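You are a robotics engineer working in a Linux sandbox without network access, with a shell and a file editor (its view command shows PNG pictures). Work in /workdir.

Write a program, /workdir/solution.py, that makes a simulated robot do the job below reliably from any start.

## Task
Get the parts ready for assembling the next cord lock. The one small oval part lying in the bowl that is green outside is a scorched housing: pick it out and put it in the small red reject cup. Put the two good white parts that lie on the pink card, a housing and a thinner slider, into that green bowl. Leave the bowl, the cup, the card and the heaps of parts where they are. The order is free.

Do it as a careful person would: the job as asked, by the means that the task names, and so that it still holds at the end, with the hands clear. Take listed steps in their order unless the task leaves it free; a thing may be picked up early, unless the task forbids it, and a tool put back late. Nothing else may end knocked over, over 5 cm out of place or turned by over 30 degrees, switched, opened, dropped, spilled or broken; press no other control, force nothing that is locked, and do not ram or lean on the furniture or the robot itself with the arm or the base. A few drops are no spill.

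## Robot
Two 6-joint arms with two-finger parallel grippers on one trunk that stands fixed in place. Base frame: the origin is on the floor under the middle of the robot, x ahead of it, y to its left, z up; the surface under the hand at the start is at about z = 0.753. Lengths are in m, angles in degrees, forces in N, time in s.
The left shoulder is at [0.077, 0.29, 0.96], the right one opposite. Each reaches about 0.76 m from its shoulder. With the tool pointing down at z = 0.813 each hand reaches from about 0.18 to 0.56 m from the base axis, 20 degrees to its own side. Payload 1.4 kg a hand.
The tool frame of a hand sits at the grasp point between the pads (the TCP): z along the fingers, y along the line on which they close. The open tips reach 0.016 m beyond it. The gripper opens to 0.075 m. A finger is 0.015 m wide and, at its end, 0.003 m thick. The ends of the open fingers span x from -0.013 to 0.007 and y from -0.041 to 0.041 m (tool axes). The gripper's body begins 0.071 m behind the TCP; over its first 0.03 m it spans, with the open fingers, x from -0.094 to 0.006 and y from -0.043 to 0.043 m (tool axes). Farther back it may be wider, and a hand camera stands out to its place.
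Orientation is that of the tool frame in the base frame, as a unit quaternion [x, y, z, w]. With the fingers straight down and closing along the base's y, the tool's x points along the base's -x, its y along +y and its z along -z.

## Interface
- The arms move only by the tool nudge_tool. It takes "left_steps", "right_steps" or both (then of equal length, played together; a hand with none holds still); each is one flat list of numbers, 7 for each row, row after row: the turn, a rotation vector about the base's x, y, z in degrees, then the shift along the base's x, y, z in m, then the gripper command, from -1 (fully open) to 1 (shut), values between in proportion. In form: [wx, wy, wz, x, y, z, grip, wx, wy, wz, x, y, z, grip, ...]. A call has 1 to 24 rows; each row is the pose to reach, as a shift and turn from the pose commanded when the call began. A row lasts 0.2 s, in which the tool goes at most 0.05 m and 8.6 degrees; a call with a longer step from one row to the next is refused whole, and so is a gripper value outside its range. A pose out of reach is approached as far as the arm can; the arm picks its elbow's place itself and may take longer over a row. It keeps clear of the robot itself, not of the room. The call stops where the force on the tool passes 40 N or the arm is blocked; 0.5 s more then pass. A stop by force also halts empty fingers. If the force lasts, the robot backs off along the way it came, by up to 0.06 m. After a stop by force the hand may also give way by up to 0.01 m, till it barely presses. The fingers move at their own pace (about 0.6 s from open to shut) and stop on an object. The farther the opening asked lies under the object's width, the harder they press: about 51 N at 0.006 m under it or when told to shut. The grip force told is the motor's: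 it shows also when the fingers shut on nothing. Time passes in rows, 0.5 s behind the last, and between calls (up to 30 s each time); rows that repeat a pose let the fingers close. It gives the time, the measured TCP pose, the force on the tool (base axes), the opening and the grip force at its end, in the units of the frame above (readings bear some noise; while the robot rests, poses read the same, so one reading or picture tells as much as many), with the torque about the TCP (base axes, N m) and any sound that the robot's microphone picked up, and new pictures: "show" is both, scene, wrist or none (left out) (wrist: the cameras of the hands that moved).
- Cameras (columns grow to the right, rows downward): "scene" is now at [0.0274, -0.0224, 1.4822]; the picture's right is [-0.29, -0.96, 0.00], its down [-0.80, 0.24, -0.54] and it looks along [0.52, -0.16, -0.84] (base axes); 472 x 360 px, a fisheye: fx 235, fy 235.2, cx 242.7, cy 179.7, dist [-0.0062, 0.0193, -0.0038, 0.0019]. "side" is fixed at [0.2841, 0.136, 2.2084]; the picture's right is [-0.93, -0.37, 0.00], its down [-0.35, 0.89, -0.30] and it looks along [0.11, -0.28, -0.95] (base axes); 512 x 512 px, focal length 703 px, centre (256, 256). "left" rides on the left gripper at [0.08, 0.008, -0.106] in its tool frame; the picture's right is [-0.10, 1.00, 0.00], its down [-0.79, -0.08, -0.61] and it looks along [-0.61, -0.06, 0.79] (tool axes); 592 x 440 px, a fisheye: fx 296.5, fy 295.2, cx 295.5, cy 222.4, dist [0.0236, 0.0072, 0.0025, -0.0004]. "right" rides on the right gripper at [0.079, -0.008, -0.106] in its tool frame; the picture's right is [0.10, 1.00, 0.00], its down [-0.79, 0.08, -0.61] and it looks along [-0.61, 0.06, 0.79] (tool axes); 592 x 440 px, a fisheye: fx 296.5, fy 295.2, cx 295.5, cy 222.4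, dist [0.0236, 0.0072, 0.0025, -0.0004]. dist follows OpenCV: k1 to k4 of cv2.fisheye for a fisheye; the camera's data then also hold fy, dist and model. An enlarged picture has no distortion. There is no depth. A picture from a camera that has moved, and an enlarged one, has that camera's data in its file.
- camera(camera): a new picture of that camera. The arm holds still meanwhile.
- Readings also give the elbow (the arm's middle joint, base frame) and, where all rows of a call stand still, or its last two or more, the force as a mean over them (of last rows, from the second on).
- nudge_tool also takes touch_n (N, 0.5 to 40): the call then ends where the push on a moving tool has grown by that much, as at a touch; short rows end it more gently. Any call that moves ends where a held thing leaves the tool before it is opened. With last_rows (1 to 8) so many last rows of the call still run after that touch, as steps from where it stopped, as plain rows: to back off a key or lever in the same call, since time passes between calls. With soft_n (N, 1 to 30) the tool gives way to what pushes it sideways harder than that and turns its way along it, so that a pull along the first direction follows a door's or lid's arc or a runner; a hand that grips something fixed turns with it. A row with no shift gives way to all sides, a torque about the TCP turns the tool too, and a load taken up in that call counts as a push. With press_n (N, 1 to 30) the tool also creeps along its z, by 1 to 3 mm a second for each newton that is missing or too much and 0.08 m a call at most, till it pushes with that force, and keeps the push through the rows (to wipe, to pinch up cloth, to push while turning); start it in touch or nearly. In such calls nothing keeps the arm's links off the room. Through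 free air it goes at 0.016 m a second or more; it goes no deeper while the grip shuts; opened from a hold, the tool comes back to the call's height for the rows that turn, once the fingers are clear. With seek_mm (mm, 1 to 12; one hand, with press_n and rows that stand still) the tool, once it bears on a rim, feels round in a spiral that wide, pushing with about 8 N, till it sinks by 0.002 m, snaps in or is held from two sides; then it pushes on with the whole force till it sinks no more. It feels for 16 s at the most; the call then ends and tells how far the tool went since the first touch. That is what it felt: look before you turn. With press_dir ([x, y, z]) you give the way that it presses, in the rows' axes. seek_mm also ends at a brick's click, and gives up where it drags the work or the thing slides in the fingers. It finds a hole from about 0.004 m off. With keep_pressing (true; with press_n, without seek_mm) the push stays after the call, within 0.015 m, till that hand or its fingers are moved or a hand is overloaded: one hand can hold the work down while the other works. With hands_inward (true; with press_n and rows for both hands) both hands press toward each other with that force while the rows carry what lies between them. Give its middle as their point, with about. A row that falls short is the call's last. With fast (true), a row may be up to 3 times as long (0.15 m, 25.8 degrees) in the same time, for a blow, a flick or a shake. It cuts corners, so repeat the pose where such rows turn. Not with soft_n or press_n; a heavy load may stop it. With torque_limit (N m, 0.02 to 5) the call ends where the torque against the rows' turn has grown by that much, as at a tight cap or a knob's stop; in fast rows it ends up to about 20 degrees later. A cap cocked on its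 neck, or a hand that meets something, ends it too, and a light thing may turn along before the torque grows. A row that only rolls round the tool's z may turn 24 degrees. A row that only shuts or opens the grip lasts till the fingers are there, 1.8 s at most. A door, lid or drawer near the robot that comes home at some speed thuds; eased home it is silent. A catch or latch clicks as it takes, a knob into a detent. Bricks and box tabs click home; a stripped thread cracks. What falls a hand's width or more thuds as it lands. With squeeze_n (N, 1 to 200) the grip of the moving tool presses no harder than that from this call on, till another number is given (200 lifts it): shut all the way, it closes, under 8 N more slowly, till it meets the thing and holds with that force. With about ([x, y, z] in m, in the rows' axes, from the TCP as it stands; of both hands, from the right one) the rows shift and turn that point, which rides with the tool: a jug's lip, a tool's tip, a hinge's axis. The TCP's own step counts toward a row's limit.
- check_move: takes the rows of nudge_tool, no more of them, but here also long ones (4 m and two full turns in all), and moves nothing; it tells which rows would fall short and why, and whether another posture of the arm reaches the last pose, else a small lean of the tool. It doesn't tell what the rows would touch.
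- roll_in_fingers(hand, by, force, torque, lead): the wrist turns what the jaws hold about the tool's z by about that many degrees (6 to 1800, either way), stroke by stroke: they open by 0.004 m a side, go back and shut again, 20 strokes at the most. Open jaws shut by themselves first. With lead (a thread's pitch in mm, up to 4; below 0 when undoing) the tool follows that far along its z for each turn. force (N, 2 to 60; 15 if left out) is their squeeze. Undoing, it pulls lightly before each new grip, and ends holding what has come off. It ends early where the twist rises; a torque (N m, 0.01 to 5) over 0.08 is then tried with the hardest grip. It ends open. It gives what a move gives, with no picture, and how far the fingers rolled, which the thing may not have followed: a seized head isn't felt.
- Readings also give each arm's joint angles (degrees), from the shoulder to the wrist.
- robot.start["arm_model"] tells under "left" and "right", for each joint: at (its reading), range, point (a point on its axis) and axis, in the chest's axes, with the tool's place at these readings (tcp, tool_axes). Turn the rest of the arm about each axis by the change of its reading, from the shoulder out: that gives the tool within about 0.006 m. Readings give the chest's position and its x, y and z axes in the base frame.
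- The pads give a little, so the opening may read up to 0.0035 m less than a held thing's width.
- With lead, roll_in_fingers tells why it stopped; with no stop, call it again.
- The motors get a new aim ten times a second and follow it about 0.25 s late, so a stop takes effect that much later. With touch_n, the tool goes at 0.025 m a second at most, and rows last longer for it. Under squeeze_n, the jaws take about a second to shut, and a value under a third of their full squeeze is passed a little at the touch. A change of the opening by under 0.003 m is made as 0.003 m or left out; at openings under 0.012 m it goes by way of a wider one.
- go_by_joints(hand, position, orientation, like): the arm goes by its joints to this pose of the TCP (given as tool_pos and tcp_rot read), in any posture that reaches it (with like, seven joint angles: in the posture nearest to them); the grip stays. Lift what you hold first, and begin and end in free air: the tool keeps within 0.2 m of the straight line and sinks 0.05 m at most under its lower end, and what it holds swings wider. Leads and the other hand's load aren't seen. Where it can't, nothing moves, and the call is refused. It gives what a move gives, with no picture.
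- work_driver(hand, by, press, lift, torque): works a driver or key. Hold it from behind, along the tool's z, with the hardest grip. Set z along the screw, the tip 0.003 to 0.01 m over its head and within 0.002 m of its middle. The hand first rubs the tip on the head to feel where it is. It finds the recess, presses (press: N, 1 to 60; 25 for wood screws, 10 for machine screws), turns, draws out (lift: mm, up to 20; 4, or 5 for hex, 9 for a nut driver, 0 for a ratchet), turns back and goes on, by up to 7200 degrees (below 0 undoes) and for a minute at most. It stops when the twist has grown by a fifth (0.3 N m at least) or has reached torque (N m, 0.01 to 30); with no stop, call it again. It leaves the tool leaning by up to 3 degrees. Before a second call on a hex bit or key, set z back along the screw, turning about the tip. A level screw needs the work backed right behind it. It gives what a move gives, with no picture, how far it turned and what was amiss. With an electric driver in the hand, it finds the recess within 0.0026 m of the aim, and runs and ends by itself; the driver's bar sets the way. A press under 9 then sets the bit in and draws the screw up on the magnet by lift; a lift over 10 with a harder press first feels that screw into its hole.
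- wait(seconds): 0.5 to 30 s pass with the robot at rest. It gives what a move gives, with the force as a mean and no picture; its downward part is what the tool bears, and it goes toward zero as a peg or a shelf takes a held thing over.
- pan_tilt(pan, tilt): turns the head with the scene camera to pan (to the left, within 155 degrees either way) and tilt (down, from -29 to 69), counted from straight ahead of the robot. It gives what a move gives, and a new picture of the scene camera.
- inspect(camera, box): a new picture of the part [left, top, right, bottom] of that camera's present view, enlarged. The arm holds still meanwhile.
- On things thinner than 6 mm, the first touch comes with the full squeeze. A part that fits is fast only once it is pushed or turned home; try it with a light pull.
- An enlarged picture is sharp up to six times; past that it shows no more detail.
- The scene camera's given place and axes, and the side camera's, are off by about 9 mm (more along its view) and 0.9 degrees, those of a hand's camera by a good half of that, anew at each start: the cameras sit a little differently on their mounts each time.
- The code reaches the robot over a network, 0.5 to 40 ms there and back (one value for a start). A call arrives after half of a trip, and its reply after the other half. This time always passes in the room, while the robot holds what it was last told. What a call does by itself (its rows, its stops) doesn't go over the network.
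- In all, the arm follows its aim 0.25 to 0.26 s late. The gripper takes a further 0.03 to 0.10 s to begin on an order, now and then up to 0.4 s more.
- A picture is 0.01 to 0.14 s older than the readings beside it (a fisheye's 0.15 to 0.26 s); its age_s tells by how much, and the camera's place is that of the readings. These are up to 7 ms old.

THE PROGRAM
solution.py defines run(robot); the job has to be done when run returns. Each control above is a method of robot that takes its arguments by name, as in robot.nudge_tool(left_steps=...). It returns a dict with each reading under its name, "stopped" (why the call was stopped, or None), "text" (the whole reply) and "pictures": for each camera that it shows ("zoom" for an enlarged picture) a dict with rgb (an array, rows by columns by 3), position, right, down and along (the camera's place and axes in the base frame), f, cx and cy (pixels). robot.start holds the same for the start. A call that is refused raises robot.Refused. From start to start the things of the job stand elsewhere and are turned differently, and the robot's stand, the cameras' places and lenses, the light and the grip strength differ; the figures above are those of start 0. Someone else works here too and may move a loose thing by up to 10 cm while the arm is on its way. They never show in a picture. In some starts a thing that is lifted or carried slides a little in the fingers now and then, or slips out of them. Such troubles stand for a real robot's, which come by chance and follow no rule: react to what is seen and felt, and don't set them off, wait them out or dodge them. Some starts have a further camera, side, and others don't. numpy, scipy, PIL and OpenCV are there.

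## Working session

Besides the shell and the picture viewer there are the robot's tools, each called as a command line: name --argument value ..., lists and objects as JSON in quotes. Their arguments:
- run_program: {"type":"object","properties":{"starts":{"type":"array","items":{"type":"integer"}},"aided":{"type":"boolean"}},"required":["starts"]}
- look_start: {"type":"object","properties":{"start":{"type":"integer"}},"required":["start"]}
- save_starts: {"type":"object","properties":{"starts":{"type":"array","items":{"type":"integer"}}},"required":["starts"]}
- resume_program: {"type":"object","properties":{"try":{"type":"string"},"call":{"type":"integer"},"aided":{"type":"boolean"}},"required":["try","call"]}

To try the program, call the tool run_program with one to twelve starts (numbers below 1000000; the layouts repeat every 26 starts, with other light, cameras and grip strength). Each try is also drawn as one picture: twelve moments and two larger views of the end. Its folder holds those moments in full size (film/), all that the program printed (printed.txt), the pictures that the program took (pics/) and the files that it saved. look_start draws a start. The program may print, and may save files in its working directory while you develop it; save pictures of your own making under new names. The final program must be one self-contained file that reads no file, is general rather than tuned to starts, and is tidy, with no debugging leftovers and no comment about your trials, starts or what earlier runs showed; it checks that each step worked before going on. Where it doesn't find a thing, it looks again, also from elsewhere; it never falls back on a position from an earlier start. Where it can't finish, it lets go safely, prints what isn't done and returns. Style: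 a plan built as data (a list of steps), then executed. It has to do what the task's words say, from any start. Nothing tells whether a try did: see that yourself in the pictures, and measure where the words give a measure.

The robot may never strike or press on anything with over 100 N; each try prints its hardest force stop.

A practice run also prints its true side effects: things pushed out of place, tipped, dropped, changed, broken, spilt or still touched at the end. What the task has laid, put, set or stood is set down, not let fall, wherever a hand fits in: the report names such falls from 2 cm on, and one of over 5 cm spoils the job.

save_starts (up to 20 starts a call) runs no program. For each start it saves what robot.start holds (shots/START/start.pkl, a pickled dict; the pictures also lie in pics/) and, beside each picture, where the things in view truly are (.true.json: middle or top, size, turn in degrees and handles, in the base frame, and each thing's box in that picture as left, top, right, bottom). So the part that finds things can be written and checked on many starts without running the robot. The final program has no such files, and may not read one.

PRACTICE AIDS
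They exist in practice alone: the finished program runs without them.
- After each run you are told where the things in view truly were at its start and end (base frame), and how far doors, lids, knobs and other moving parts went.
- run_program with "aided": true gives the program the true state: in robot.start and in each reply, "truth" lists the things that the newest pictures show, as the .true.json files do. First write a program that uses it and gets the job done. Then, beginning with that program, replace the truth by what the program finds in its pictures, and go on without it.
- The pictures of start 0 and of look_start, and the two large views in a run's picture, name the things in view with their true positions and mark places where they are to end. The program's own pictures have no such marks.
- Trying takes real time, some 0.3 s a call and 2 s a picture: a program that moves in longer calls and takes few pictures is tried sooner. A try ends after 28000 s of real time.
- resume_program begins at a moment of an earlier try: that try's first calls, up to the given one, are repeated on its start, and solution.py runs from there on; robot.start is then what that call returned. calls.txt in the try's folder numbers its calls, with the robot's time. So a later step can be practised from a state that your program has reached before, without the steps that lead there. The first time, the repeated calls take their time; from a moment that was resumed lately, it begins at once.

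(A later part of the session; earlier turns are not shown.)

```bash
cd /workdir && cat src/c_parts.py src/d_arm.py
```

```text
# ---------------------------------------------------------------- finding the parts

FACE = 0.005        # height over the ground of the plane in which parts are matched
MATCH = 0.84        # least score of a part, of 2 for a perfect one


def edge_field(top, blur):
    """Per cell: direction of the edge (as a doubled angle) and slope of the brightness."""
    slopes = np.stack([top.slopes(top.tones[..., 2], blur), 1.5 * top.slopes(top.tones[..., 0], 1.3 * blur)])
    x, y = slopes[..., 0], slopes[..., 1]
    window = np.ones((2 * int(0.0011 / top.step) + 1,) * 2, np.uint8)
    strongest = cv2.dilate((x * x + y * y).sum(axis=0), window) + 0.03 ** 2
    return np.stack([(x * x - y * y).sum(axis=0) / strongest, (2 * x * y).sum(axis=0) / strongest,
                     x[0] / np.sqrt(strongest), y[0] / np.sqrt(strongest)], axis=-1)


def slant(view, xy, z):
    """How far a point seems to shift in the plane z for each metre that it lies under it."""
    return (view.position[:2] - xy[:2]) / (view.position[2] - z)


def part_pattern(part, yaw, shift):
    """Offsets of 48 points on a part's silhouette and 12 on each hole, and the edge field due there."""
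    rim = spin(oval(part), yaw)
    normal = unit(np.roll(rim, -1, axis=0) - np.roll(rim, 1, axis=0))[:, ::-1] * [1, -1]
    heights = np.where(normal @ shift > 0, 0.0012, part.height - 0.0008)
    ring = heading(np.linspace(0, 2 * np.pi, 12, endpoint=False))
    holes = [ring * HOLE_RADIUS + spin((side * HOLE_OFFSET, part.hole_shift), yaw) + (FACE - part.height) * shift
             for side in (-1, 1)]
    on_rim = np.pad(heading(2 * np.arctan2(normal[:, 1], normal[:, 0])), ((0, 0), (0, 2))) / len(rim)
    on_hole = np.pad(ring, ((0, 0), (2, 0))) / (2 * len(ring))
    return np.vstack([rim + (FACE - heights)[:, None] * shift, *holes]), np.vstack([on_rim, on_hole, on_hole])


def part_guesses(view, around, reach, level, shapes):
    """Where the view looks most like one of the shapes (part, yaw): each part's best place there."""
    top = TopView(view, around, reach + 0.022, level + FACE, 0.0007)
    field, shift = edge_field(top, 0.0007), slant(view, around, level + FACE)
    scores = np.array([top.gather(field, *part_pattern(part, yaw, shift)) for part, yaw in shapes])
    best = scores.max(axis=0) * (np.linalg.norm(top.grid - around[:2], axis=-1) < reach)
    guesses = []
    for cell in top.peaks(best, 0.55, 0.012, 2 + int(reach / 0.02)):
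        near = np.linalg.norm(top.grid - top.grid[cell], axis=-1) < 0.0045
        local = scores[:, near]
        guesses.append({shapes[i][0]: np.append(top.grid[near][local[i].argmax()], shapes[i][1])
                        for i in np.argsort(local.max(axis=1))})
    return guesses


def fit_part(view, part, guess, level):
    """How well a part's rim and holes match near a guess, and its place (x, y, yaw)."""
    top = TopView(view, guess, 0.028, level + FACE, 0.00025)
    fields = [edge_field(top, blur) for blur in (0.0007, 0.00035)]
    shift = slant(view, guess, level + FACE)

    def match(place, field):
        offsets, weights = part_pattern(part, place[2], shift)
        cells = ((offsets + place[:2] - top.grid[0, 0]) / top.step).T[::-1]
        votes = sum(map_coordinates(field[..., i], cells, order=1) * weights[:, i] for i in range(4))
        return np.add.reduceat(votes, (0, 48, 60))

    fits = []
    for place in (guess, guess + np.append(spin((0, part.hole_shift), guess[2]), np.pi)):
        for field in fields:
            simplex = place + np.vstack([np.zeros(3), np.diag([0.0008, 0.0008, 6 * DEG])])
            place = minimize(lambda values: -match(values, field).sum(), place, method="Nelder-Mead",
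                             options={"initial_simplex": simplex, "maxfev": 50}).x
        rim, *holes = match(place, fields[-1])
        fits.append((min(rim + 2 * min(holes), 6 * rim), place))
    return max(fits, key=lambda fit: fit[0])


def part_tones(view, part, place, level):
    """Tones of a part's upper face, how blotchy it is, and how much brighter than its ground."""

    def sample(points, z):
        return view.tones_at(view.project(at_level(spin(points, place[2]) + place[:2], z)))

    face = np.vstack([oval(part, 72, inset) for inset in (0.0014, 0.002, 0.0026)])
    from_hole = np.hypot(np.abs(face[:, 0]) - HOLE_OFFSET, face[:, 1] - part.hole_shift)
    tones = sample(face[(np.abs(face[:, 0]) > 0.0035) & (from_hole > HOLE_RADIUS + 0.0014)], level + part.height)
    middle = np.median(tones, axis=0)
    blotch = np.subtract(*np.percentile(uniform_filter1d(tones[:, 2], 3), (90, 10)))
    return middle, blotch, middle[2] - np.median(sample(oval(part, 48, -0.007), level)[:, 2])


def ground(view, places, guess, level):
    """The vessel, if any, in which a guess made for that level lies, and the level that is there."""
    shift = slant(view, guess, level + FACE)
    for vessel in (vessel for vessel in VESSELS if vessel in places):
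        if distance(guess[:2] + (TABLE + vessel.height - level - FACE) * shift, places[vessel]) < vessel.radius:
            off = distance(guess[:2] + (TABLE + vessel.floor - level) * shift, places[vessel])
            wall = np.interp(min(off, 0.65 * vessel.radius), *np.transpose(vessel.wall))
            return vessel, TABLE + max(vessel.floor, wall)
    return None, GROUND


def find_parts(view, places, around, reach, level):
    """The parts that a view shows near a point, best match first."""
    shapes = [(HOUSING, yaw * DEG) for yaw in range(0, 180, 15)] + [(SLIDER, yaw * DEG) for yaw in range(0, 360, 18)]
    spots = []
    for guesses in part_guesses(view, around, reach, level, shapes):
        vessel, floor = ground(view, places, guesses[HOUSING], level)
        moved = np.append((floor - level) * slant(view, guesses[HOUSING], level + FACE), 0.0)
        score, place, part = max(((*fit_part(view, part, guess + moved, floor), part)
                                  for part, guess in guesses.items()), key=lambda fit: fit[0])
        tones, blotch, contrast = part_tones(view, part, place, floor)
        if score < MATCH or not -0.35 < tones[0] < 0.15:
            continue
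        if blotch > (0.28 if part is HOUSING else 0.45):
            part = SCORCHED
        elif vessel is CUP and contrast < 0.22:
            part = REJECT
        spots.append(Spot(part, place[:2], place[2], floor, vessel, score))
    spots.sort(key=lambda spot: -spot.score)
    return [spot for i, spot in enumerate(spots) if all(distance(spot.xy, other.xy) > 0.013 for other in spots[:i])]


def track_part(view, spot, reach):
    """The spot of a known part, measured again; None if the view doesn't show it."""
    shapes = [(spot.part, spot.yaw + swing * DEG) for swing in range(-20, 21, 10)]
    fits = [fit_part(view, spot.part, guesses[spot.part], spot.level)
            for guesses in part_guesses(view, spot.xy, reach, spot.level, shapes)]
    score, place = max(fits, key=lambda fit: fit[0], default=(0.0, None))
    return replace(spot, xy=place[:2], yaw=place[2], score=score) if score > MATCH else None


def find_apex(view, point, root):
    """The pixel where a dark finger ends against a bright ground, near the point; or None."""
    middle = view.project(point)
    ahead = unit(middle - view.project(root))
    per_metre = view.focal[0] / np.linalg.norm(point - view.position)
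    rows, columns = np.indices(view.rgb.shape[:2])
    offsets = (np.stack([columns, rows], axis=-1) - middle) / per_metre
    window, along = np.linalg.norm(offsets, axis=-1) < 0.015, offsets @ ahead
    bright = np.log(cv2.GaussianBlur(view.rgb[..., 1], (0, 0), 1.0) + 4.0)
    low, high = np.percentile(bright[window], (2, 60))
    count, labels = cv2.connectedComponents((window & (bright < (low + 1.5 * high) / 2.5)).astype(np.uint8))
    if count < 2 or high - low < 0.35:
        return None
    finger = labels == 1 + np.bincount(labels[along < -0.008], minlength=count)[1:].argmax()
    end = finger & (along > along[finger].max() - 0.0005)
    offset = offsets[end].mean(axis=0)
    if np.linalg.norm(offset) > 0.012 or np.ptp(offsets[end] @ (ahead[::-1] * [1, -1])) > 0.005:
        return None
    return middle + offset * per_metre
# ---------------------------------------------------------------- the arms

HOVER = TABLE + BOWL.height + 0.03      # fingertips at this height pass over the vessels
WIDEST = 0.075
SQUEEZE = 20.0


class Mishap(Exception):
    """A step didn't work; looking again and repeating it may help."""


class Chain:
    """An arm's joints, worked out for many postures at once."""

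    def __init__(self, start, side):
        model, chest = start["arm_model"][side], np.transpose(start["chest axes"])
        self.used = np.linalg.norm(model["axis"], axis=1) > 0.5
        self.home = np.array(model["at"])[self.used] * DEG
        self.limits = np.array(model["range"])[self.used].T * DEG
        self.points = np.array(model["point"])[self.used] @ chest.T + start["chest position"]
        self.axes = unit(np.array(model["axis"])[self.used] @ chest.T)
        self.tcp = chest @ model["tcp"] + start["chest position"]
        self.tool = Rotation.from_matrix(chest @ np.transpose(model["tool_axes"])).as_matrix()

    def forward(self, joints):
        """The tool's positions and rotations, and a point and the direction of each joint's axis."""
        rotation, shift, points, axes = np.tile(np.eye(3), (len(joints), 1, 1)), 0.0, [], []
        for point, axis, angles in zip(self.points, self.axes, (joints - self.home).T):
            points.append(rotation @ point + shift)
            axes.append(rotation @ axis)
            rotation = rotation @ turn(np.outer(angles, axis))
            shift = points[-1] - rotation @ point
        return rotation @ self.tcp + shift, rotation @ self.tool, np.stack(points, 1), np.stack(axes, 1)

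    def solve(self, positions, rotations):
        """Joint angles for the poses, and whether they reach them."""
        joints = np.tile(self.home, (len(positions), 1))
        for _ in range(30):
            position, rotation, points, axes = self.forward(joints)
            miss = np.hstack([positions - position, 0.2 * turn_vector(rotations @ rotation.swapaxes(1, 2))])
            effect = np.concatenate([np.cross(axes, position[:, None] - points), 0.2 * axes], axis=2)
            step = np.linalg.solve(effect @ effect.swapaxes(1, 2) + 1e-4 * np.eye(6), effect @ miss[..., None])[..., 0]
            joints = np.clip(joints + step / np.maximum(np.abs(step).max(axis=1, keepdims=True) / 0.4, 1), *self.limits)
        return joints, np.linalg.norm(miss, axis=1) < 0.001

    def strain(self, positions, rotations):
        """A cost for poses near the stretched arm or a joint's stop; infinite for those beyond."""
        joints, reached = self.solve(positions, rotations)
        room = np.minimum(joints - self.limits[0], self.limits[1] - joints) / DEG
        cost = (np.maximum(40 - room[:, 2], 0) / 15) ** 2 + (np.maximum(15 - room.min(axis=1), 0) / 8) ** 2
        return np.where(reached & (room.min(axis=1) > 4) & (room[:, 2] > 12), cost, np.inf)


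class Arm:
    """One arm.  Its poses are its readings, corrected by what its camera has shown of the table."""

    def __init__(self, robot, side):
        self.robot, self.side = robot, side
        self.chain = Chain(robot.start, side)
        self.tilt, self.shift = np.eye(3), np.zeros(3)
        self.mount = np.zeros(3)            # shift of the camera, in the tool frame
        self.levelled = self.calibrated = self.parked = False
        self.grip = -1.0
        self.reply = robot.start
        self.eye = View(robot.start["pictures"][side])      # the camera, in the tool frame
        self.eye.position = (self.eye.position - self.position) @ self.rotation
        self.eye.axes = self.rotation.T @ self.eye.axes

    def reading(self, name):
        return np.array(self.reply[f"{self.side}_{name}"], float)

    @property
    def position(self):
        return self.reading("tool_pos") + self.shift

    @property
    def rotation(self):
        return self.tilt @ Rotation.from_quat(self.reading("tcp_rot")).as_matrix()

    @property
    def opening(self):
        return float(self.reading("opening"))

    @property
    def holding(self):
        return self.grip == 1.0 and self.opening > 0.0015

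    @property
    def tip_height(self):
        upward = self.rotation[2]
        return self.position[2] + min(HEEL @ upward, TOE @ upward) - abs(upward[1]) * self.opening / 2 - ROUNDING

    def as_read(self, positions, rotations):
        return positions - self.shift, self.tilt.T @ rotations

    def correct(self, error):
        self.tilt = turn([error[0], error[1], 0.0]) @ self.tilt
        self.shift = self.shift + error[2] * UP
        self.levelled = True

    def feel_ground(self, level):
        """The fingertips touch this level: that tells how far from the camera they are."""
        ray = self.rotation @ (APEX - self.eye.position - self.mount)
        step = ray / ray[2] * np.clip(level - self.tip_height, -0.005, 0.005)
        self.shift, self.mount = self.shift + step, self.mount - step @ self.rotation

    def view(self, picture):
        """A picture of this hand's camera, placed as the hand is, with the gripper masked."""
        view, position, rotation = View(picture), self.position, self.rotation
        view.position = position + self.tilt @ (view.position - self.reading("tool_pos")) + rotation @ self.mount
        view.axes, view.pivot = self.tilt @ view.axes, position
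        margin = int(view.focal[0] * (0.008 if self.calibrated else 0.035))
        for side, depths in product((-1, 1), (FINGER[:2, 0], FINGER[1:, 0])):
            view.hide(finger_points(self.opening, side, depths) @ rotation.T + position, margin)
        view.hide(BODY @ rotation.T + position, 3 * margin)
        return view

    def zoom(self, points):
        """An enlarged view of these points; None if they are out of sight."""
        box = frame(self.eye, (points - self.position) @ self.rotation - self.mount)
        return box and self.view(self.robot.inspect(camera=self.side, box=box)["pictures"]["zoom"])

    def calibrate(self):
        """Shift the camera's mount so that the fingertips, seen against white, are where they belong."""
        rotation = self.rotation
        tips = np.array([APEX * (1, side, 1) + (0, side * self.opening / 2, 0) for side in (-1, 1)])
        tips = tips @ rotation.T + self.position
        view = self.zoom(np.vstack([tips + 0.02 * axis for axis in (*rotation.T, *-rotation.T)]))
        pixels = [find_apex(view, tip, tip - 0.01 * rotation[:, 2]) for tip in tips]
        if any(pixel is None for pixel in pixels):
            return
        per_metre = view.focal[0] / np.linalg.norm(tips[0] - view.position)
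        fit = least_squares(lambda shift: np.append((view.project(tips - rotation @ shift) - pixels) / per_metre / 0.0004,
                                                    shift / 0.004), np.zeros(3), x_scale=0.001)
        if fit.cost < 8:
            self.mount, self.calibrated = fit.x, True

    def play(self, shifts, turns, **options):
        """Go through shifts and turns that count from the pose as it is now."""
        self.parked = False
        shift, rotation = np.zeros(3), np.eye(3)
        for first in range(0, len(shifts), 16):
            rows = [[*turn_vector(turns[i] @ rotation.T) / DEG, *(shifts[i] - shift), self.grip]
                    for i in range(len(shifts))[first:first + 16]]
            steps = [float(value) for row in rows + rows[-1:] * 2 for value in row]
            self.reply = self.robot.nudge_tool(**{f"{self.side}_steps": steps}, **options)
            if self.reply["stopped"]:
                raise Mishap(f"the {self.side} arm stopped: {self.reply['stopped']}")
            shift, rotation = shifts[first + len(rows) - 1], turns[first + len(rows) - 1]

    def nudge(self, shift, twist=(0.0, 0.0, 0.0), pace=0.015, **options):
        count = int(max(np.linalg.norm(shift) / pace, np.linalg.norm(twist) / (5 * DEG))) + 1
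        shares = np.arange(1, count + 1)[:, None] / count
        self.play(shares * shift, turn(shares * twist), **options)

    def miss(self, pose):
        return pose[0] - self.position, turn_vector(pose[1] @ self.rotation.T)

    def settle(self, pose, tolerance):
        """Go straight to a pose, and on by what is missing while friction holds the arm back."""
        for _ in range(6):
            shift, twist = self.miss(pose)
            if np.linalg.norm(shift * (1, 1, 0.5)) < tolerance and np.linalg.norm(twist) < 2 * DEG + 5 * tolerance:
                return
            self.nudge(shift, twist)
        if np.linalg.norm(self.miss(pose)[0]) > 0.012:
            raise Mishap(f"the {self.side} arm doesn't get to its place")

    def lift(self, height=HOVER):
        for _ in range(4):
            if self.tip_height < height - 0.006:
                self.nudge(UP * (height + 0.006 - self.tip_height), pace=0.012)

    def travel(self, pose):
        """Rise clear, then swing the joints evenly to a pose without sinking on the way."""
        self.lift()
        shift, twist = self.miss(pose)
        if np.linalg.norm(shift) > 0.03 or np.linalg.norm(twist) > 10 * DEG:
            start = self.reading("joint angles")[self.chain.used] * DEG
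            goal = self.chain.solve(*self.as_read(pose[0][None], pose[1][None]))[0][0]
            positions, rotations = self.chain.forward(np.linspace(start, goal, 201))[:2]
            positions[:, 2] = np.maximum(positions[:, 2], np.linspace(*positions[[0, -1], 2], 201))
            turned = np.linalg.norm(turn_vector(rotations[1:] @ rotations[:-1].swapaxes(1, 2)), axis=1)
            moved = np.linalg.norm(np.diff(positions, axis=0), axis=1)
            rows = np.cumsum(np.maximum(moved / (0.02 if self.holding else 0.035), turned / (6 * DEG)))
            marks = 1 + np.searchsorted(rows, np.linspace(0, rows[-1], int(rows[-1]) + 2)[1:])
            self.play(positions[marks] - positions[0], rotations[marks] @ rotations[0].T)
        self.settle(pose, 0.005)

    def touch_down(self, pose):
        """Step down toward a pose, keeping over it, till the hand no longer follows."""
        pressed = 0.0
        for _ in range(18):
            shift, twist = self.miss(pose)
            before, free = self.position[2], shift[2] < -0.003 and pressed == 0.0
            self.nudge(np.append(shift[:2] * free, -0.006), twist * free, pace=0.004)
            sunk = before - self.position[2]
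            pressed = pressed + 0.006 - sunk if sunk < 0.0025 else 0.0
            if pressed > (0.013 if self.miss(pose)[0][2] > -0.006 else 0.026):
                break
        if abs(self.miss(pose)[0][2]) > 0.012:
            raise Mishap(f"the {self.side} hand meets the ground at a wrong height")

    def open(self, width):
        grip = 1 - 2 * width / WIDEST
        if grip != self.grip:
            self.grip = grip
            self.nudge(np.zeros(3))

    def shut(self):
        self.grip = 1.0
        self.nudge(np.zeros(3), squeeze_n=SQUEEZE)

    def rest(self):
        self.reply = self.robot.wait(seconds=1.5)

    def park(self):
        """Go up and to this arm's own side, out of the other's way and the head camera's view."""
        if not self.parked:
            self.travel(tool_poses(np.array([0.25, 0.42 * np.sign(self.chain.points[0, 1]), 1.01]), 0.0, 0.0))
            self.parked = True


# ---------------------------------------------------------------- choosing how to hold the hand

LEANS = np.arange(0, 46, 5) * DEG
PINCH = ((0, 5 * DEG, 10 * DEG, 30 * DEG), (0.0035, 0.002, 0.001, 0.0))     # by lean: heel to the lowest grip


def tool_poses(point, yaw, lean):
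    """Poses that pinch at a point on the ground, the fingers leaning forward along the yaw."""
    rotation = Rotation.from_euler("ZY", np.stack([yaw, np.negative(lean)], axis=-1)).as_matrix() * (-1, 1, -1)
    ahead = heading(yaw) * np.interp(lean, *PINCH)[..., None]
    return point - rotation @ HEEL - at_level(ahead, -ROUNDING), rotation


@dataclass(frozen=True)
class Stance:
    """How a hand stands at a spot, with its fingers opened so far."""
    arm: Arm
    yaw: float
    lean: float
    opening: float
    offset: np.ndarray
    cost: float

    def pose(self, xy, z):
        return tool_poses(at_level(xy[:2] + self.offset, z), self.yaw, self.lean)


@dataclass(frozen=True)
class Load:
    """A part in the fingers: where and how it was taken."""
    spot: Spot
    grasp: Stance

    @property
    def angle(self):
        """Between the part's length and the hand's yaw, once the fingers have squared it."""
        return round((self.spot.yaw - self.grasp.yaw) / (np.pi / 2)) * np.pi / 2

    @property
    def width(self):
        return self.spot.part.width if abs(np.cos(self.angle)) > 0.5 else self.spot.part.length


def wall_gap(points, inside, places):
    """For each set of points, its least gap to the vessels; it dips into the one named, if any."""
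    height, gap = points[..., 2] - TABLE, np.ones(points.shape[:-1])
    for vessel in (vessel for vessel in VESSELS if vessel in places):
        radius = np.linalg.norm(points[..., :2] - places[vessel][:2], axis=-1)
        radii, heights = np.transpose(vessel.wall)
        aside = np.interp(height, heights, radii) - radius if vessel is inside else radius - vessel.radius
        gap = np.minimum(gap, np.maximum(height - vessel.height, aside - 0.002))
    return gap.min(axis=-1)


def part_gap(points, others):
    """For each set of points, its least gap to the parts at these spots."""
    gap = np.ones(points.shape[:-1])
    for other in others:
        gap = np.minimum(gap, np.maximum(points[..., 2] - other.level - other.part.height, other.gap(points[..., :2])))
    return gap.min(axis=-1)


def best_stance(arm, spot, options, places, others=(), load=None):
    """The cheapest of the options (yaw, lean, opening, cost) at a spot, or None.

    With a load, the stance also gets the offset from the spot at which there is most room."""
    yaws, leans, openings, costs = np.transpose(options)
    point = at_level(spot.xy, spot.stop)
    positions, rotations = tool_poses(point, yaws, leans)
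    costs = costs + np.maximum(*(arm.chain.strain(*arm.as_read(positions + rise * UP, rotations))
                                 for rise in (0.0, HOVER - spot.stop)))
    berths, berth_costs, best = np.zeros((1, 2)), 0.0, None
    if load and spot.vessel:
        berths = np.array(list(product(np.linspace(-0.015, 0.015, 7), np.linspace(-0.015, 0.015, 9))))
        berth_costs = (berths[:, 0] / 0.025) ** 2 + ((np.abs(berths[:, 1]) - spot.vessel.berth) / 0.01) ** 2
    for i in np.argsort(costs):
        if costs[i] >= (best.cost if best else np.inf):
            break
        points = hand_points(openings[i]) @ rotations[i].T + positions[i]
        offsets = at_level(spin(berths, yaws[i] + (load.angle if load else 0.0)), 0.0)[:, None]
        if load:
            points = np.vstack([points, point + at_level(spin(oval(load.spot.part, 16), yaws[i] + load.angle), 0.0)])
        walls, parts = wall_gap(points + offsets, spot.vessel, places), part_gap(points + offsets, others)
        camera = positions[i] + rotations[i] @ arm.eye.position + 0.01 * UP
        sight = wall_gap(np.linspace(point + FACE * UP, camera, 40), spot.vessel, places)
        total = (costs[i] + berth_costs + (np.maximum(0.005 - walls, 0) / 0.002) ** 2
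                 + (np.clip(0.004 - parts, 0, 0.008) / 0.0025) ** 2
                 + np.clip(1 - sight / 0.008, 0, 2) * (0.5 if load else 3.0) + np.where(walls < -0.001, np.inf, 0))
        if total.min() < (best.cost if best else np.inf):
            best = Stance(arm, yaws[i], leans[i], openings[i], offsets[total.argmin(), 0, :2], total.min())
    return best


def grasp_options(spot, failed):
    """Ways to take a part: across its width if possible, and not at a yaw that has failed."""
    options = []
    for quarter, skew, lean in product(range(4), (-12, -6, 0, 6, 12), LEANS):
        yaw, lengthwise = spot.yaw + (quarter * 90 + skew) * DEG, quarter % 2
        opening = (spot.part.length if lengthwise else spot.part.width) + (0.013 if spot.vessel or lengthwise else 0.02)
        cost = (lean / (20 * DEG)) ** 2 * (1 + 0.6 * lengthwise) + 2.0 * lengthwise + (skew / 12) ** 2
        options.append((yaw, lean, opening, cost + sum(np.cos(yaw - other) > 0.8 for other in failed)))
    return options


def free_options(arm, xy, opening, lean=0.0, swing=0):
    """Ways to hold the hand at any yaw; best is that lean, and that swing (degrees) from straight out."""
    outward = np.arctan2(*(xy[:2] - arm.chain.points[0, :2])[::-1])
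    return [(outward + angle * DEG, each, opening,
             ((each - lean) / (20 * DEG)) ** 2 + ((angle - swing) / (30 if swing else 80)) ** 2)
            for angle, each in product(range(-90, 91, 15), LEANS)]


def lookout(arm, xy, swing=0, height=0.125):
    """The cost of a pose that points at a place on the table from that height, and the pose."""
    yaws, leans, _, costs = np.transpose(free_options(arm, xy, 0.0, swing=swing))
    positions, rotations = tool_poses(at_level(xy[:2], TABLE), yaws, leans)
    positions = positions - rotations[:, :, 2] * (height / np.cos(leans))[:, None]
    costs = costs + arm.chain.strain(*arm.as_read(positions, rotations))
    best = costs.argmin()
    return costs[best], (positions[best], rotations[best])
```

```bash
cd /workdir && cat src/e_job.py
```

```text
# ---------------------------------------------------------------- the job

OVERLOOKS = ((0.43, -0.05), (0.33, -0.30), (0.40, 0.25), (0.62, -0.15))     # together they cover the arms' reach
MIDDLE = np.array([0.42, 0.0])
TRIES = 8
LOW = 0.02          # height of the fingertips over the ground for the last look before they touch
STRAY = 0.16        # farthest that a part may be from where it was last known


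class GiveUp(Exception):
    """A step can't be done."""


class Job:
    """What is known of the table, and the skills that the plan's steps call."""

    def __init__(self, robot):
        self.robot = robot
        self.arms = [Arm(robot, side) for side in ("right", "left")]
        self.places, self.spots, self.neighbours = {}, {}, []
        self.cloth = np.zeros(3)
        self.load, self.failed = None, []

    # ---- looking

    def overlook(self, wanted):
        """Find landmarks with the head camera, and with the hands' where it shows too little."""
        for arm in self.arms:
            arm.park()
        missing, head = set(wanted), self.robot.start["pictures"]["scene"]["position"]
        for xy in map(np.array, OVERLOOKS):
            pan, tilt = np.arctan2(xy[1], xy[0]), np.arctan2(head[2] - TABLE, distance(xy, head))
            reply = self.robot.pan_tilt(pan=float(pan / DEG), tilt=float(min(tilt / DEG, 68)))
            box = frame(View(reply["pictures"]["scene"]), at_level(circle(xy, 0.3, 12), TABLE))
            view = View(self.robot.inspect(camera="scene", box=box)["pictures"]["zoom"]).balance(xy)
            places = find_landmarks(view, {}, xy, np.array([0.2 * DEG, 0.2 * DEG, 0.002]))[1]
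            self.places.update({thing: places[thing] for thing in missing & set(places)})
            missing -= set(places)
            if not missing:
                return
        for xy in map(np.array, OVERLOOKS):
            self.go_look(xy, xy, height=0.2)
            missing -= set(self.look(forget=missing))
            if not missing:
                return
        raise GiveUp("not found: " + ", ".join(thing.name for thing in missing))

    def look(self, forget=()):
        """Level the working arm on a picture of its camera; gives the landmarks that it shows."""
        arm = self.arm
        view = arm.view(self.robot.camera(camera=arm.side)["pictures"][arm.side]).balance(arm.position)
        doubt = np.array([1.2 * DEG, 1.2 * DEG, 0.005] if arm.levelled else [3 * DEG, 3 * DEG, 0.01])
        known = {thing: place for thing, place in self.places.items() if thing not in forget}
        error, places = find_landmarks(view, known, arm.position, doubt)
        if places:
            arm.correct(error)
        self.places.update(places)
        self.cloth = view.cloth
        return places

    def close_view(self, xy, reach, level):
        view = self.arm.zoom(at_level(circle(xy, reach + 0.025, 12), level))
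        if view:
            view.cloth = self.cloth
        return view

    def parts_near(self, xy, reach, level):
        view = self.close_view(xy, reach, level)
        return find_parts(view, self.places, xy, reach, level) if view else []

    def track(self, spot):
        """Measure a part again from close by; it keeps its spot where the fingers or a rim hide it."""
        view = self.close_view(spot.xy, 0.012, spot.level)
        return view and track_part(view, spot, 0.012) or spot

    def take_over(self, arm):
        for other in self.arms:
            if other is not arm:
                other.park()
        self.arm = arm

    def go_look(self, xy, then, swing=0, height=0.125):
        """Bring a camera over a place, with the arm that is best placed for it and for what follows."""
        offers = [(*lookout(arm, xy, swing, height), arm) for arm in ([self.arm] if self.load else self.arms)]
        cost, pose, arm = min(offers, key=lambda offer: offer[0] + min(lookout(offer[2], then)[0], 20)
                              + 0.5 * (offer[2] is not self.arm))
        if np.isfinite(cost):
            self.take_over(arm)
            arm.travel(pose)

    def visit(self, thing, then):
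        """Look at a landmark from above, following it if it has been moved."""
        for swing in (0, 60, -60, None, 0):
            if swing is None:
                self.overlook([thing])
                continue
            for _ in range(3):
                expected = self.places[thing][:2]
                self.go_look(expected, then, swing)
                if thing not in self.look():
                    break
                if distance(self.places[thing], expected) < 0.035:
                    return
        raise GiveUp(f"the {thing.name} can't be seen from near")

    def floor_of(self, thing, part=None):
        """The middle of a vessel's floor, or of the card, as a spot."""
        if thing is CARD:
            return Spot(part, self.places[thing][:2], 0.0, GROUND)
        return Spot(part, self.places[thing][:2], 0.0, TABLE + thing.floor, thing)

    def pick_out(self, part, xy, reach, level):
        """The part's spot, if the working arm's camera shows it near a place."""
        spots = self.parts_near(xy, reach, level)
        for spot in spots:
            self.spots.setdefault(spot.part, spot)
        found = min((spot for spot in spots if spot.part == part), key=lambda spot: distance(spot.xy, xy), default=None)
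        if found:
            self.spots[part] = found
            self.neighbours = [spot for spot in self.neighbours if distance(spot.xy, xy) > reach]
            self.neighbours += [spot for spot in spots if spot is not found]
        return found

    def locate(self, part, source, target):
        """Seek a part where it was last known, then all round that place and from other sides."""
        if not {source, target} <= set(self.places):
            raise GiveUp("its places aren't found")
        last, then = self.spots.get(part), self.places[target]
        home = last.vessel if last else source
        self.neighbours = []
        if home:
            self.visit(home, then)
            last = self.floor_of(home)
            found = self.pick_out(part, last.xy, 0.06 if home is CARD else 0.035, last.level)
            if found:
                return found
        for swing, height in ((0, 0.14), (70, 0.17), (-70, 0.17), (0, 0.22)):
            self.go_look(last.xy, then, swing, height)
            self.look()
            for xy in (last.xy, *circle(last.xy, STRAY - 0.06, 6)):
                found = self.pick_out(part, xy, 0.06, GROUND)
                if found:
                    return found
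            for vessel in VESSELS:
                if swing == 0 and distance(self.places[vessel], last.xy) < STRAY + vessel.radius:
                    self.visit(vessel, then)
                    found = self.pick_out(part, self.places[vessel][:2], 0.035, TABLE + vessel.floor)
                    if found:
                        return found
        raise GiveUp(f"the {part.name} can't be seen")

    def sight(self, spot, reach):
        """Measure a part again from where the hand is now."""
        found = self.pick_out(spot.part, spot.xy, reach, spot.level)
        if not found:
            raise Mishap(f"the {spot.part.name} isn't seen where it lay")
        return found

    def calibrate(self):
        """Find how the hand camera sits from where it sees the fingertips against the white bowl."""
        arm = self.arm
        arm.open(0.032)
        for swing in (0, 45, -45):
            cost, pose = lookout(arm, self.places[BOWL], swing)
            if arm.calibrated or not np.isfinite(cost):
                continue
            if not arm.levelled:
                arm.travel(pose)
                self.look()
            spot = self.floor_of(BOWL)
            stance = best_stance(arm, replace(spot, level=HOVER), free_options(arm, spot.xy, 0.032, swing=swing), {})
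            if stance is None:
                continue
            ahead = 0.025 - (HOVER - TABLE - BOWL.height) * np.tan(32 * DEG + stance.lean)
            arm.travel(stance.pose(spot.xy + ahead * heading(stance.yaw), HOVER))
            arm.calibrate()

    # ---- handling

    def plan_release(self, load, spot, others=()):
        arm = load.grasp.arm
        options = free_options(arm, spot.xy, round(load.width + 0.008, 3), load.grasp.lean)
        return best_stance(arm, spot, options, self.places, others, load)

    def plan_grasp(self, spot, target, arms):
        """The cheapest grasp, counting in how well that arm then reaches the target."""
        offers = []
        for arm in arms:
            options = grasp_options(spot, [grasp.yaw for grasp in self.failed if grasp.arm is arm])
            grasp = best_stance(arm, spot, options, self.places, self.neighbours)
            if grasp:
                release = self.plan_release(Load(spot, grasp), self.floor_of(target))
                offers.append((grasp.cost + (release.cost if release else 50) + 0.7 * (arm is not self.arm), grasp))
        if not offers:
            raise Mishap(f"no hand gets at the {spot.part.name}")
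        return min(offers, key=lambda offer: offer[0])[1]

    def approach(self, spot, target):
        """Bring the best hand over a part; gives the part's spot as seen from there, and the grasp."""
        grasp = self.plan_grasp(spot, target, self.arms)
        arm = grasp.arm
        self.take_over(arm)
        if not arm.calibrated:
            self.calibrate()
        if not arm.levelled:
            arm.travel(lookout(arm, spot.xy)[1])
            self.look()
        for reach in (0.05, 0.035):
            arm.open(grasp.opening)
            arm.travel(grasp.pose(spot.xy, HOVER))
            self.look()
            aim, yaw, spot = spot.xy, grasp.yaw, self.sight(spot, reach)
            grasp = self.plan_grasp(spot, target, [arm])
            if distance(spot.xy, aim) < 0.012 and np.cos(grasp.yaw - yaw) > 0.97:
                break
        arm.open(grasp.opening)
        arm.travel(grasp.pose(spot.xy, HOVER))
        return spot, grasp

    def straddle(self, spot, grasp):
        """Set the open fingers on the ground to both sides of a part."""
        arm, lead = self.arm, np.zeros(2)
        arm.settle(grasp.pose(spot.xy, spot.level + LOW), 0.005)
        spot = self.track(spot)
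        for attempt in range(4):
            if attempt:
                arm.lift(spot.level + LOW)
            aim = spot.xy + lead
            arm.touch_down(grasp.pose(aim, spot.level))
            lead = 0.7 * arm.miss(grasp.pose(aim, spot.level))[0][:2] + 0.3 * lead
            arm.feel_ground(spot.level)
            spot = self.track(spot)
            along, across = spin(arm.miss(grasp.pose(spot.xy, spot.level))[0][:2], -grasp.yaw)
            if abs(along) < 0.003 and abs(across) < (grasp.opening - Load(spot, grasp).width) / 2 - 0.0025:
                break
        return spot

    def pick_up(self, spot, target):
        spot, grasp = self.approach(spot, target)
        self.failed.append(grasp)
        spot = self.straddle(spot, grasp)
        self.arm.shut()
        if not self.arm.holding:
            raise Mishap(f"the fingers missed the {spot.part.name}")
        self.load = Load(spot, grasp)
        self.arm.lift()
        self.check_hold()
        self.failed.pop()

    def check_hold(self):
        if not self.arm.holding:
            raise Mishap(f"the {self.load.spot.part.name} has left the fingers")

    def set_down(self, stance, spot):
        """From over a spot, lower the load till it touches, and let go."""
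        arm, part = self.arm, self.load.spot.part
        arm.settle(stance.pose(spot.xy, spot.level + LOW), 0.004)
        self.check_hold()
        arm.touch_down(stance.pose(spot.xy, spot.level))
        self.spots[part], self.load = replace(spot, part=part, xy=spot.xy + stance.offset), None
        arm.open(stance.opening)
        arm.lift()

    def hover_over(self, vessel, others=()):
        """Carry the load over a vessel, following it if it has been moved; None if it is out of reach."""
        for _ in range(3):
            spot = self.floor_of(vessel)
            stance = self.plan_release(self.load, spot, others)
            if stance is None:
                return None
            self.arm.travel(stance.pose(spot.xy, HOVER))
            self.check_hold()
            if vessel not in self.look():
                self.visit(vessel, spot.xy)
            elif distance(self.places[vessel], spot.xy) < 0.015:
                return stance
        raise Mishap(f"the {vessel.name} isn't where it was")

    def put_in(self, vessel):
        """Lay the load on a free part of a vessel's floor, or else where the other hand can fetch it."""
        stance = self.hover_over(vessel)
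        if stance:
            floor = self.floor_of(vessel)
            stance = self.hover_over(vessel, self.parts_near(floor.xy, 0.028, floor.level))
        if stance is None:
            return self.lay_aside()
        floor = self.floor_of(vessel)
        self.arm.settle(stance.pose(floor.xy, TABLE + vessel.height + 0.008), 0.003)
        self.set_down(stance, floor)

    def lay_aside(self):
        """Lay the load on the bare table, near the middle of both arms' reach."""
        places = [MIDDLE + offset for offset in product(np.linspace(-0.16, 0.16, 9), repeat=2)]
        for xy in sorted(places, key=lambda xy: distance(xy, MIDDLE)):
            spot = Spot(None, xy, 0.0, GROUND)
            if all(distance(xy, place) > 0.1 for place in self.places.values()):
                stance = self.plan_release(self.load, spot)
                if stance:
                    self.arm.travel(stance.pose(xy, HOVER))
                    return self.set_down(stance, spot)
        raise Mishap("there is no free place on the table")

    def recover(self):
        """After a mishap: note where a lost part fell, and get the hand clear."""
        arm = self.arm
        arm.rest()
        if self.load and not arm.holding:
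            part = self.load.spot.part
            self.spots[part], self.load = Spot(part, arm.position[:2], 0.0, GROUND), None
        if arm.grip == 1.0 and not self.load:
            arm.open(0.03)
        arm.lift()

    # ---- the plan's steps

    def survey(self):
        self.overlook(LANDMARKS)

    def bring(self, part, source, target):
        """See to it that a part lies in the target vessel; it is done when it has been seen there."""
        for _ in range(8):
            if self.load:
                self.put_in(target)
            elif self.locate(part, source, target).vessel is target:
                self.failed.clear()
                return
            else:
                self.pick_up(self.spots[part], target)
        raise GiveUp("it doesn't stay there")

    def withdraw(self):
        if self.load:
            self.lay_aside()
        for arm in self.arms:
            arm.park()


@dataclass(frozen=True)
class Step:
    words: str
    action: object
    things: tuple = ()


PLAN = [
    Step("find the bowl, the cup and the card", Job.survey),
    Step("put the scorched housing in the red cup", Job.bring, (SCORCHED, BOWL, CUP)),
    Step("put the good housing in the green bowl", Job.bring, (HOUSING, CARD, BOWL)),
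    Step("put the slider in the green bowl", Job.bring, (SLIDER, CARD, BOWL)),
    Step("see that the good housing is still in the bowl", Job.bring, (HOUSING, CARD, BOWL)),
]
WITHDRAW = Step("let go and take the hands away", Job.withdraw)


def carry_out(job, step):
    """Do a step, taking it up again after a mishap; gives None, or why it isn't done."""
    reason = None
    for _ in range(TRIES):
        try:
            if reason:
                job.recover()
            step.action(job, *step.things)
            return None
        except (Mishap, job.robot.Refused) as mishap:
            reason = str(mishap)
            print(f"Looking again: {reason}.")
        except GiveUp as obstacle:
            return str(obstacle)
    return reason


def run(robot):
    job, undone = Job(robot), []
    for step in PLAN + [WITHDRAW]:
        reason = carry_out(job, step)
        if reason:
            undone.append(f"{step.words} ({reason})")
            carry_out(job, WITHDRAW)
    print("Not done: " + "; ".join(undone) if undone else "Done.")
```

```bash
cd /workdir && cat dev/build.sh dev/x.sh dev/devlog.py dev/rl.py dev/t_track.py && ls runs dev && nproc
```

```text
#!/bin/bash
# build.sh [dev]
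cd /workdir
python - "$1" <<'P'
import glob,sys
s='\n\n\n'.join(open(f).read().strip('\n') for f in sorted(glob.glob('src/*.py')))+'\n'
if sys.argv[1]=='dev': s+=open('dev/devlog.py').read()
open('solution.py','w').write(s); compile(s,'solution.py','exec'); print(s.count('\n'),'lines')
P
#!/bin/bash
cd /workdir; dev/build.sh dev; cat dev/$1.py >> solution.py; echo "$2" >> solution.py


# ===== DEV ONLY =====
import pickle, time, traceback
np.set_printoptions(precision=1, suppress=True, linewidth=200)
LOG, TXT, NOW = [], [], [0.0]
def note(*a):
    TXT.append('%3d %5.1f ' % (len(LOG) - 1, NOW[0]) + ' '.join(str(x) for x in a))
def slim(r):
    r = dict(r)
    if r.get('pictures'):
        r['pictures'] = {k: {**p, 'rgb': cv2.imencode('.png', np.ascontiguousarray(p['rgb']))[1]} for k, p in r['pictures'].items()}
    return r
class Proxy:
    def __init__(s, robot):
        s.r, s.start, s.Refused = robot, robot.start, robot.Refused
        LOG.append(('start', {}, slim(robot.start), None))
    def __getattr__(s, name):
        def call(**k):
            r = getattr(s.r, name)(**k)
            NOW[0] = r.get('time_s', NOW[0])
            j = JOB[0]
            LOG.append((name, k, slim(r), dict(side=j.arm.side, tilt=j.arm.tilt.copy(), shift=j.arm.shift, mount=j.arm.mount.copy(), reply={k: v for k, v in j.arm.reply.items() if k not in ('pictures', 'truth')}, cal=j.arm.calibrated, lev=j.arm.levelled, cloth=j.cloth, places={t.name: p for t, p in j.places.items()})))
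            return r
        return call
JOB = [None]
def wrap(cls, name, before=None, after=None):
    f = getattr(cls, name)
    def g(self, *a, **k):
        state = before(self, *a, **k) if before else None
        try:
            out = f(self, *a, **k)
        except (Mishap, GiveUp) as e:
            if not getattr(e, 'noted', 0): note('!!', name, e); e.noted = 1
            raise
        if after: after(self, out, state, *a, **k)
        return out
    setattr(cls, name, g)
mm = lambda v: np.round(np.asarray(v) * 1000, 1)
def sp(s): return f'{s.part.name[:8]}@{mm(s.xy)} {s.yaw / DEG % 180:.0f} {s.vessel.name[-4:] if s.vessel else "-"} {s.score:.2f}'
def st(s): return s and f'{s.arm.side} yaw {(s.yaw / DEG + 180) % 360 - 180:.0f} lean {s.lean / DEG:.0f} op {s.opening * 1000:.0f} off {mm(s.offset)} cost {s.cost:.1f}'
wrap(Job, '__init__', after=lambda j, *a: JOB.__setitem__(0, j))
wrap(Job, 'look', after=lambda j, o, s, **k: note('look', j.arm.side, 'tilt', turn_vector(j.arm.tilt)[:2] / DEG, 'shift', mm(j.arm.shift), *[f'{t.name[-4:]}{mm(p[:2])}' for t, p in o.items()]))
wrap(Job, 'overlook', after=lambda j, o, s, *a: note('overlook', *[f'{t.name[-4:]}{mm(p[:2])}' for t, p in j.places.items()]))
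wrap(Job, 'parts_near', after=lambda j, o, s, xy, reach, level: (note('parts', mm(xy), reach, '|', ' | '.join(map(sp, o))), LOG[-1][3].update(near=(xy, reach, level))))
wrap(Job, 'track', after=lambda j, o, s, spot: (note('track', 'LOST' if o is spot else sp(o)), LOG[-1][3].update(near=(spot.xy, 0.012, spot.level), track=(spot.part.name, spot.yaw))))
wrap(Job, 'plan_grasp', after=lambda j, o, s, *a: note('GRASP', st(o)))
wrap(Job, 'set_down', before=lambda j, stance, spot: note('RELEASE', st(stance)))
for n in ('pick_up', 'put_in', 'locate', 'visit', 'recover', 'lay_aside'): wrap(Job, n, before=lambda j, *a, n=n: note('--', n))
wrap(Arm, 'calibrate', after=lambda a, o, s: note('calibrate', a.side, a.calibrated, mm(a.mount)))
wrap(Arm, 'nudge', before=lambda a, *x, **k: a.position, after=lambda a, o, p, shift, twist=(0, 0, 0), **k: note('   nudge', mm(shift), 'got', mm(a.position - p), 'tw', np.round(np.array(twist) / DEG, 1), 'tip z %.1f' % ((a.tip_height - TABLE) * 1000), 'F', a.reading('contact_force'), 'op %.1f' % (a.opening * 1000)))
wrap(Arm, 'travel', after=lambda a, o, s, pose: note('  travel', a.side, mm(pose[0]), 'miss', mm(a.miss(pose)[0]), a.reading('joint angles')))
wrap(Arm, 'touch_down', after=lambda a, o, s, pose: note('TOUCH miss', mm(a.miss(pose)[0]), np.round(a.miss(pose)[1] / DEG, 1)))
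wrap(Arm, 'feel_ground', after=lambda a, o, s, l: note('feel', mm(a.mount)))
wrap(Job, 'straddle', after=lambda j, o, s, spot, g: note('STRADDLE', mm(spin(j.arm.miss(g.pose(o.xy, o.level))[0][:2], -g.yaw))))
wrap(Arm, 'play')
wrap(Arm, 'shut', after=lambda a, o, s: note('SHUT', mm(a.opening), a.reading('gripper_force')))
_run = run
def run(robot):
    t = time.time()
    try:
        _run(Proxy(robot))
    except Exception:
        TXT.append(traceback.format_exc()); print(TXT[-1][-900:])
    finally:
        print('robot s %.0f, calls %d, real s %.0f' % (NOW[0], len(LOG), time.time() - t))
        pickle.dump(LOG, open('log.pkl', 'wb')); open('notes.txt', 'w').write('\n'.join(TXT) + '\n')
"""replay helpers"""
import sys,pickle,glob,time; sys.path.insert(0,'/workdir/dev')
exec('\n\n'.join(open(f).read() for f in sorted(glob.glob('/workdir/src/*.py'))))
from mont import mont
np.set_printoptions(precision=2,suppress=True,linewidth=200)
def fat(r):
    r=dict(r)
    if r.get('pictures'): r['pictures']={k:{**p,'rgb':cv2.imdecode(p['rgb'],1)} for k,p in r['pictures'].items()}
    return r
def load(d):
    if not d.startswith('runs'): d=glob.glob('/workdir/runs/'+d.replace('_','_start'))[0]
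    return pickle.load(open(d+'/log.pkl','rb'))
class Rb: pass
def arm_at(L,i):
    s=L[i][3]; r=Rb(); r.start=fat(L[0][2]); a=Arm(r,s['side']); a.tilt,a.shift,a.mount,a.reply,a.calibrated,a.levelled=s['tilt'],s['shift'] if 'shift' in s else s['rise']*UP,s['mount'],s['reply'],s['cal'],s['lev']
    return a
def places_at(L,i): return {t:L[i][3]['places'][t.name] for t in LANDMARKS if t.name in L[i][3]['places']}
def view_at(L,i):
    pic=list(fat(L[i][2])['pictures'].values())[0]; v=arm_at(L,i).view(pic); v.cloth=L[i][3]['cloth']; return v
def img(L,i,mask=True):
    v=view_at(L,i); im=list(fat(L[i][2])['pictures'].values())[0]['rgb'][...,::-1].copy()
    if mask: im[cv2.Canny(v.clear*255,50,100)>0]=(0,255,0)
    return im,v
SH=[(HOUSING, yaw * DEG) for yaw in range(0, 180, 15)] + [(SLIDER, yaw * DEG) for yaw in range(0, 360, 18)]
def explain(L,i,least=0.6):
    im,v=img(L,i); xy,reach,level=L[i][3]['near']; P=places_at(L,i)
    for G in part_guesses(v,xy,reach,level,SH):
        ves,fl=ground(v,P,G[HOUSING],level); mv=np.append((fl-level)*slant(v,G[HOUSING],level+FACE),0)
        F=sorted([(*fit_part(v,p,g+mv,fl),p) for p,g in G.items()],key=lambda f:-f[0]); sc,pl,part=F[0]; tone,blot,con=part_tones(v,part,pl,fl)
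        if sc>least:
            print(i,f'{part.name[-7:]} {np.round(pl[:2]*1000,1)} {pl[2]/DEG%180:.0f} s{sc:.2f}/{F[1][0]:.2f} {tone} b{blot:.2f} c{con:.2f}',ves and ves.name)
            off,_=part_pattern(part,pl[2],slant(v,pl,fl+FACE))
            for p in v.project(at_level(off+pl[:2],fl+FACE)): cv2.circle(im,tuple(np.round(p).astype(int)),1,(0,0,255),-1)
    return im
if __name__=='__main__':
    L=load(sys.argv[1]); idx=[int(a) for a in sys.argv[2:]]
    mont([explain(L,i) if 'near' in L[i][3] else img(L,i)[0] for i in idx],'/workdir/dev/m1.png',3,0.9,idx)
from rl import *
def cases(runs):
    for r in runs:
        L=load(r)
        for i in range(len(L)):
            s=L[i][3]
            if s and 'track' in s and L[i][0]=='inspect':
                a=arm_at(L,i); xy,reach,level=s['near']; part={p.name:p for p in (HOUSING,SCORCHED,SLIDER)}[s['track'][0]]
                touch=a.tip_height-level<0.004
                if touch and r<'016': a.feel_ground(max(level,CLOTH))
                pic=list(fat(L[i][2])['pictures'].values())[0]; v=a.view(pic); v.cloth=s['cloth']
                yield r,i,a,v,Spot(part,xy,s['track'][1],level),touch,pic['rgb'][...,::-1].copy()
if __name__=='__main__':
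    ims=[];lab=[]
    for r,i,a,v,spot,touch,im in cases(sys.argv[1].split(',')):
        shapes = [(spot.part, spot.yaw + s * DEG) for s in range(-20, 21, 10)]
        fits=sorted([fit_part(v,spot.part,g[spot.part],spot.level) for g in part_guesses(v,spot.xy,0.012,spot.level,shapes)],key=lambda f:-f[0])
        lean=np.arccos(-a.rotation[2,2])/DEG; yaw=np.arctan2(*(-a.rotation[1::-1, 0]))
        heel=(a.position+a.rotation@HEEL)[:2]
        print(r,i,spot.part.name[:6],'T' if touch else 'h','%.0f'%lean,*['%.2f %s'%(sc,np.round(spin(pl[:2]-heel,-yaw)*1000,1)) for sc,pl in fits])
        if str(i) in sys.argv[2:] and fits:
            pl=fits[0][1]; off,_=part_pattern(spot.part,pl[2],slant(v,pl,spot.level+FACE)); im=cv2.resize(im,None,fx=2,fy=2,interpolation=cv2.INTER_CUBIC)
            P=v.project(at_level(off+pl[:2],spot.level+FACE))*2+0.5
            for p in P: cv2.circle(im,tuple(np.round(p).astype(int)),1,(0,0,255),-1)
            c=P.mean(0).astype(int); ims.append(im[max(c[1]-200,0):c[1]+200,max(c[0]-300,0):c[0]+300]); lab.append(i)
    if ims: mont(ims,'/workdir/dev/m1.png',2,1.0,lab)
dev:
G.npy
build.sh
cam.py
cols.py
cstat.py
devlog.py
e1.py
e2.py
e3.py
e4.py
geo.py
jerr.py
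jstat.py
kfit.py
kin.py
lib0.py
m1.png
m2.png
m3.png
mk.sh
mont.py
o1.txt
o2.txt
ov.py
pose.py
rl.py
summ.py
t_head.py
t_land.py
t_ov.py
t_part.py
t_shape.py
t_touch.py
t_touch2.py
t_track.py
x.sh
x_grip.py
x_map.py
x_pop.py
x_side.py

runs:
003_start0
004_start0
005_start0
005_start10
005_start13
005_start4
005_start5
005_start9
006_start0
006_start2
007_start0
008_start0
008_start11
009_start13
009_start4
010_start4
011_start4
012_start4
013_start13
013_start4
014_start6
015_start6
2
```

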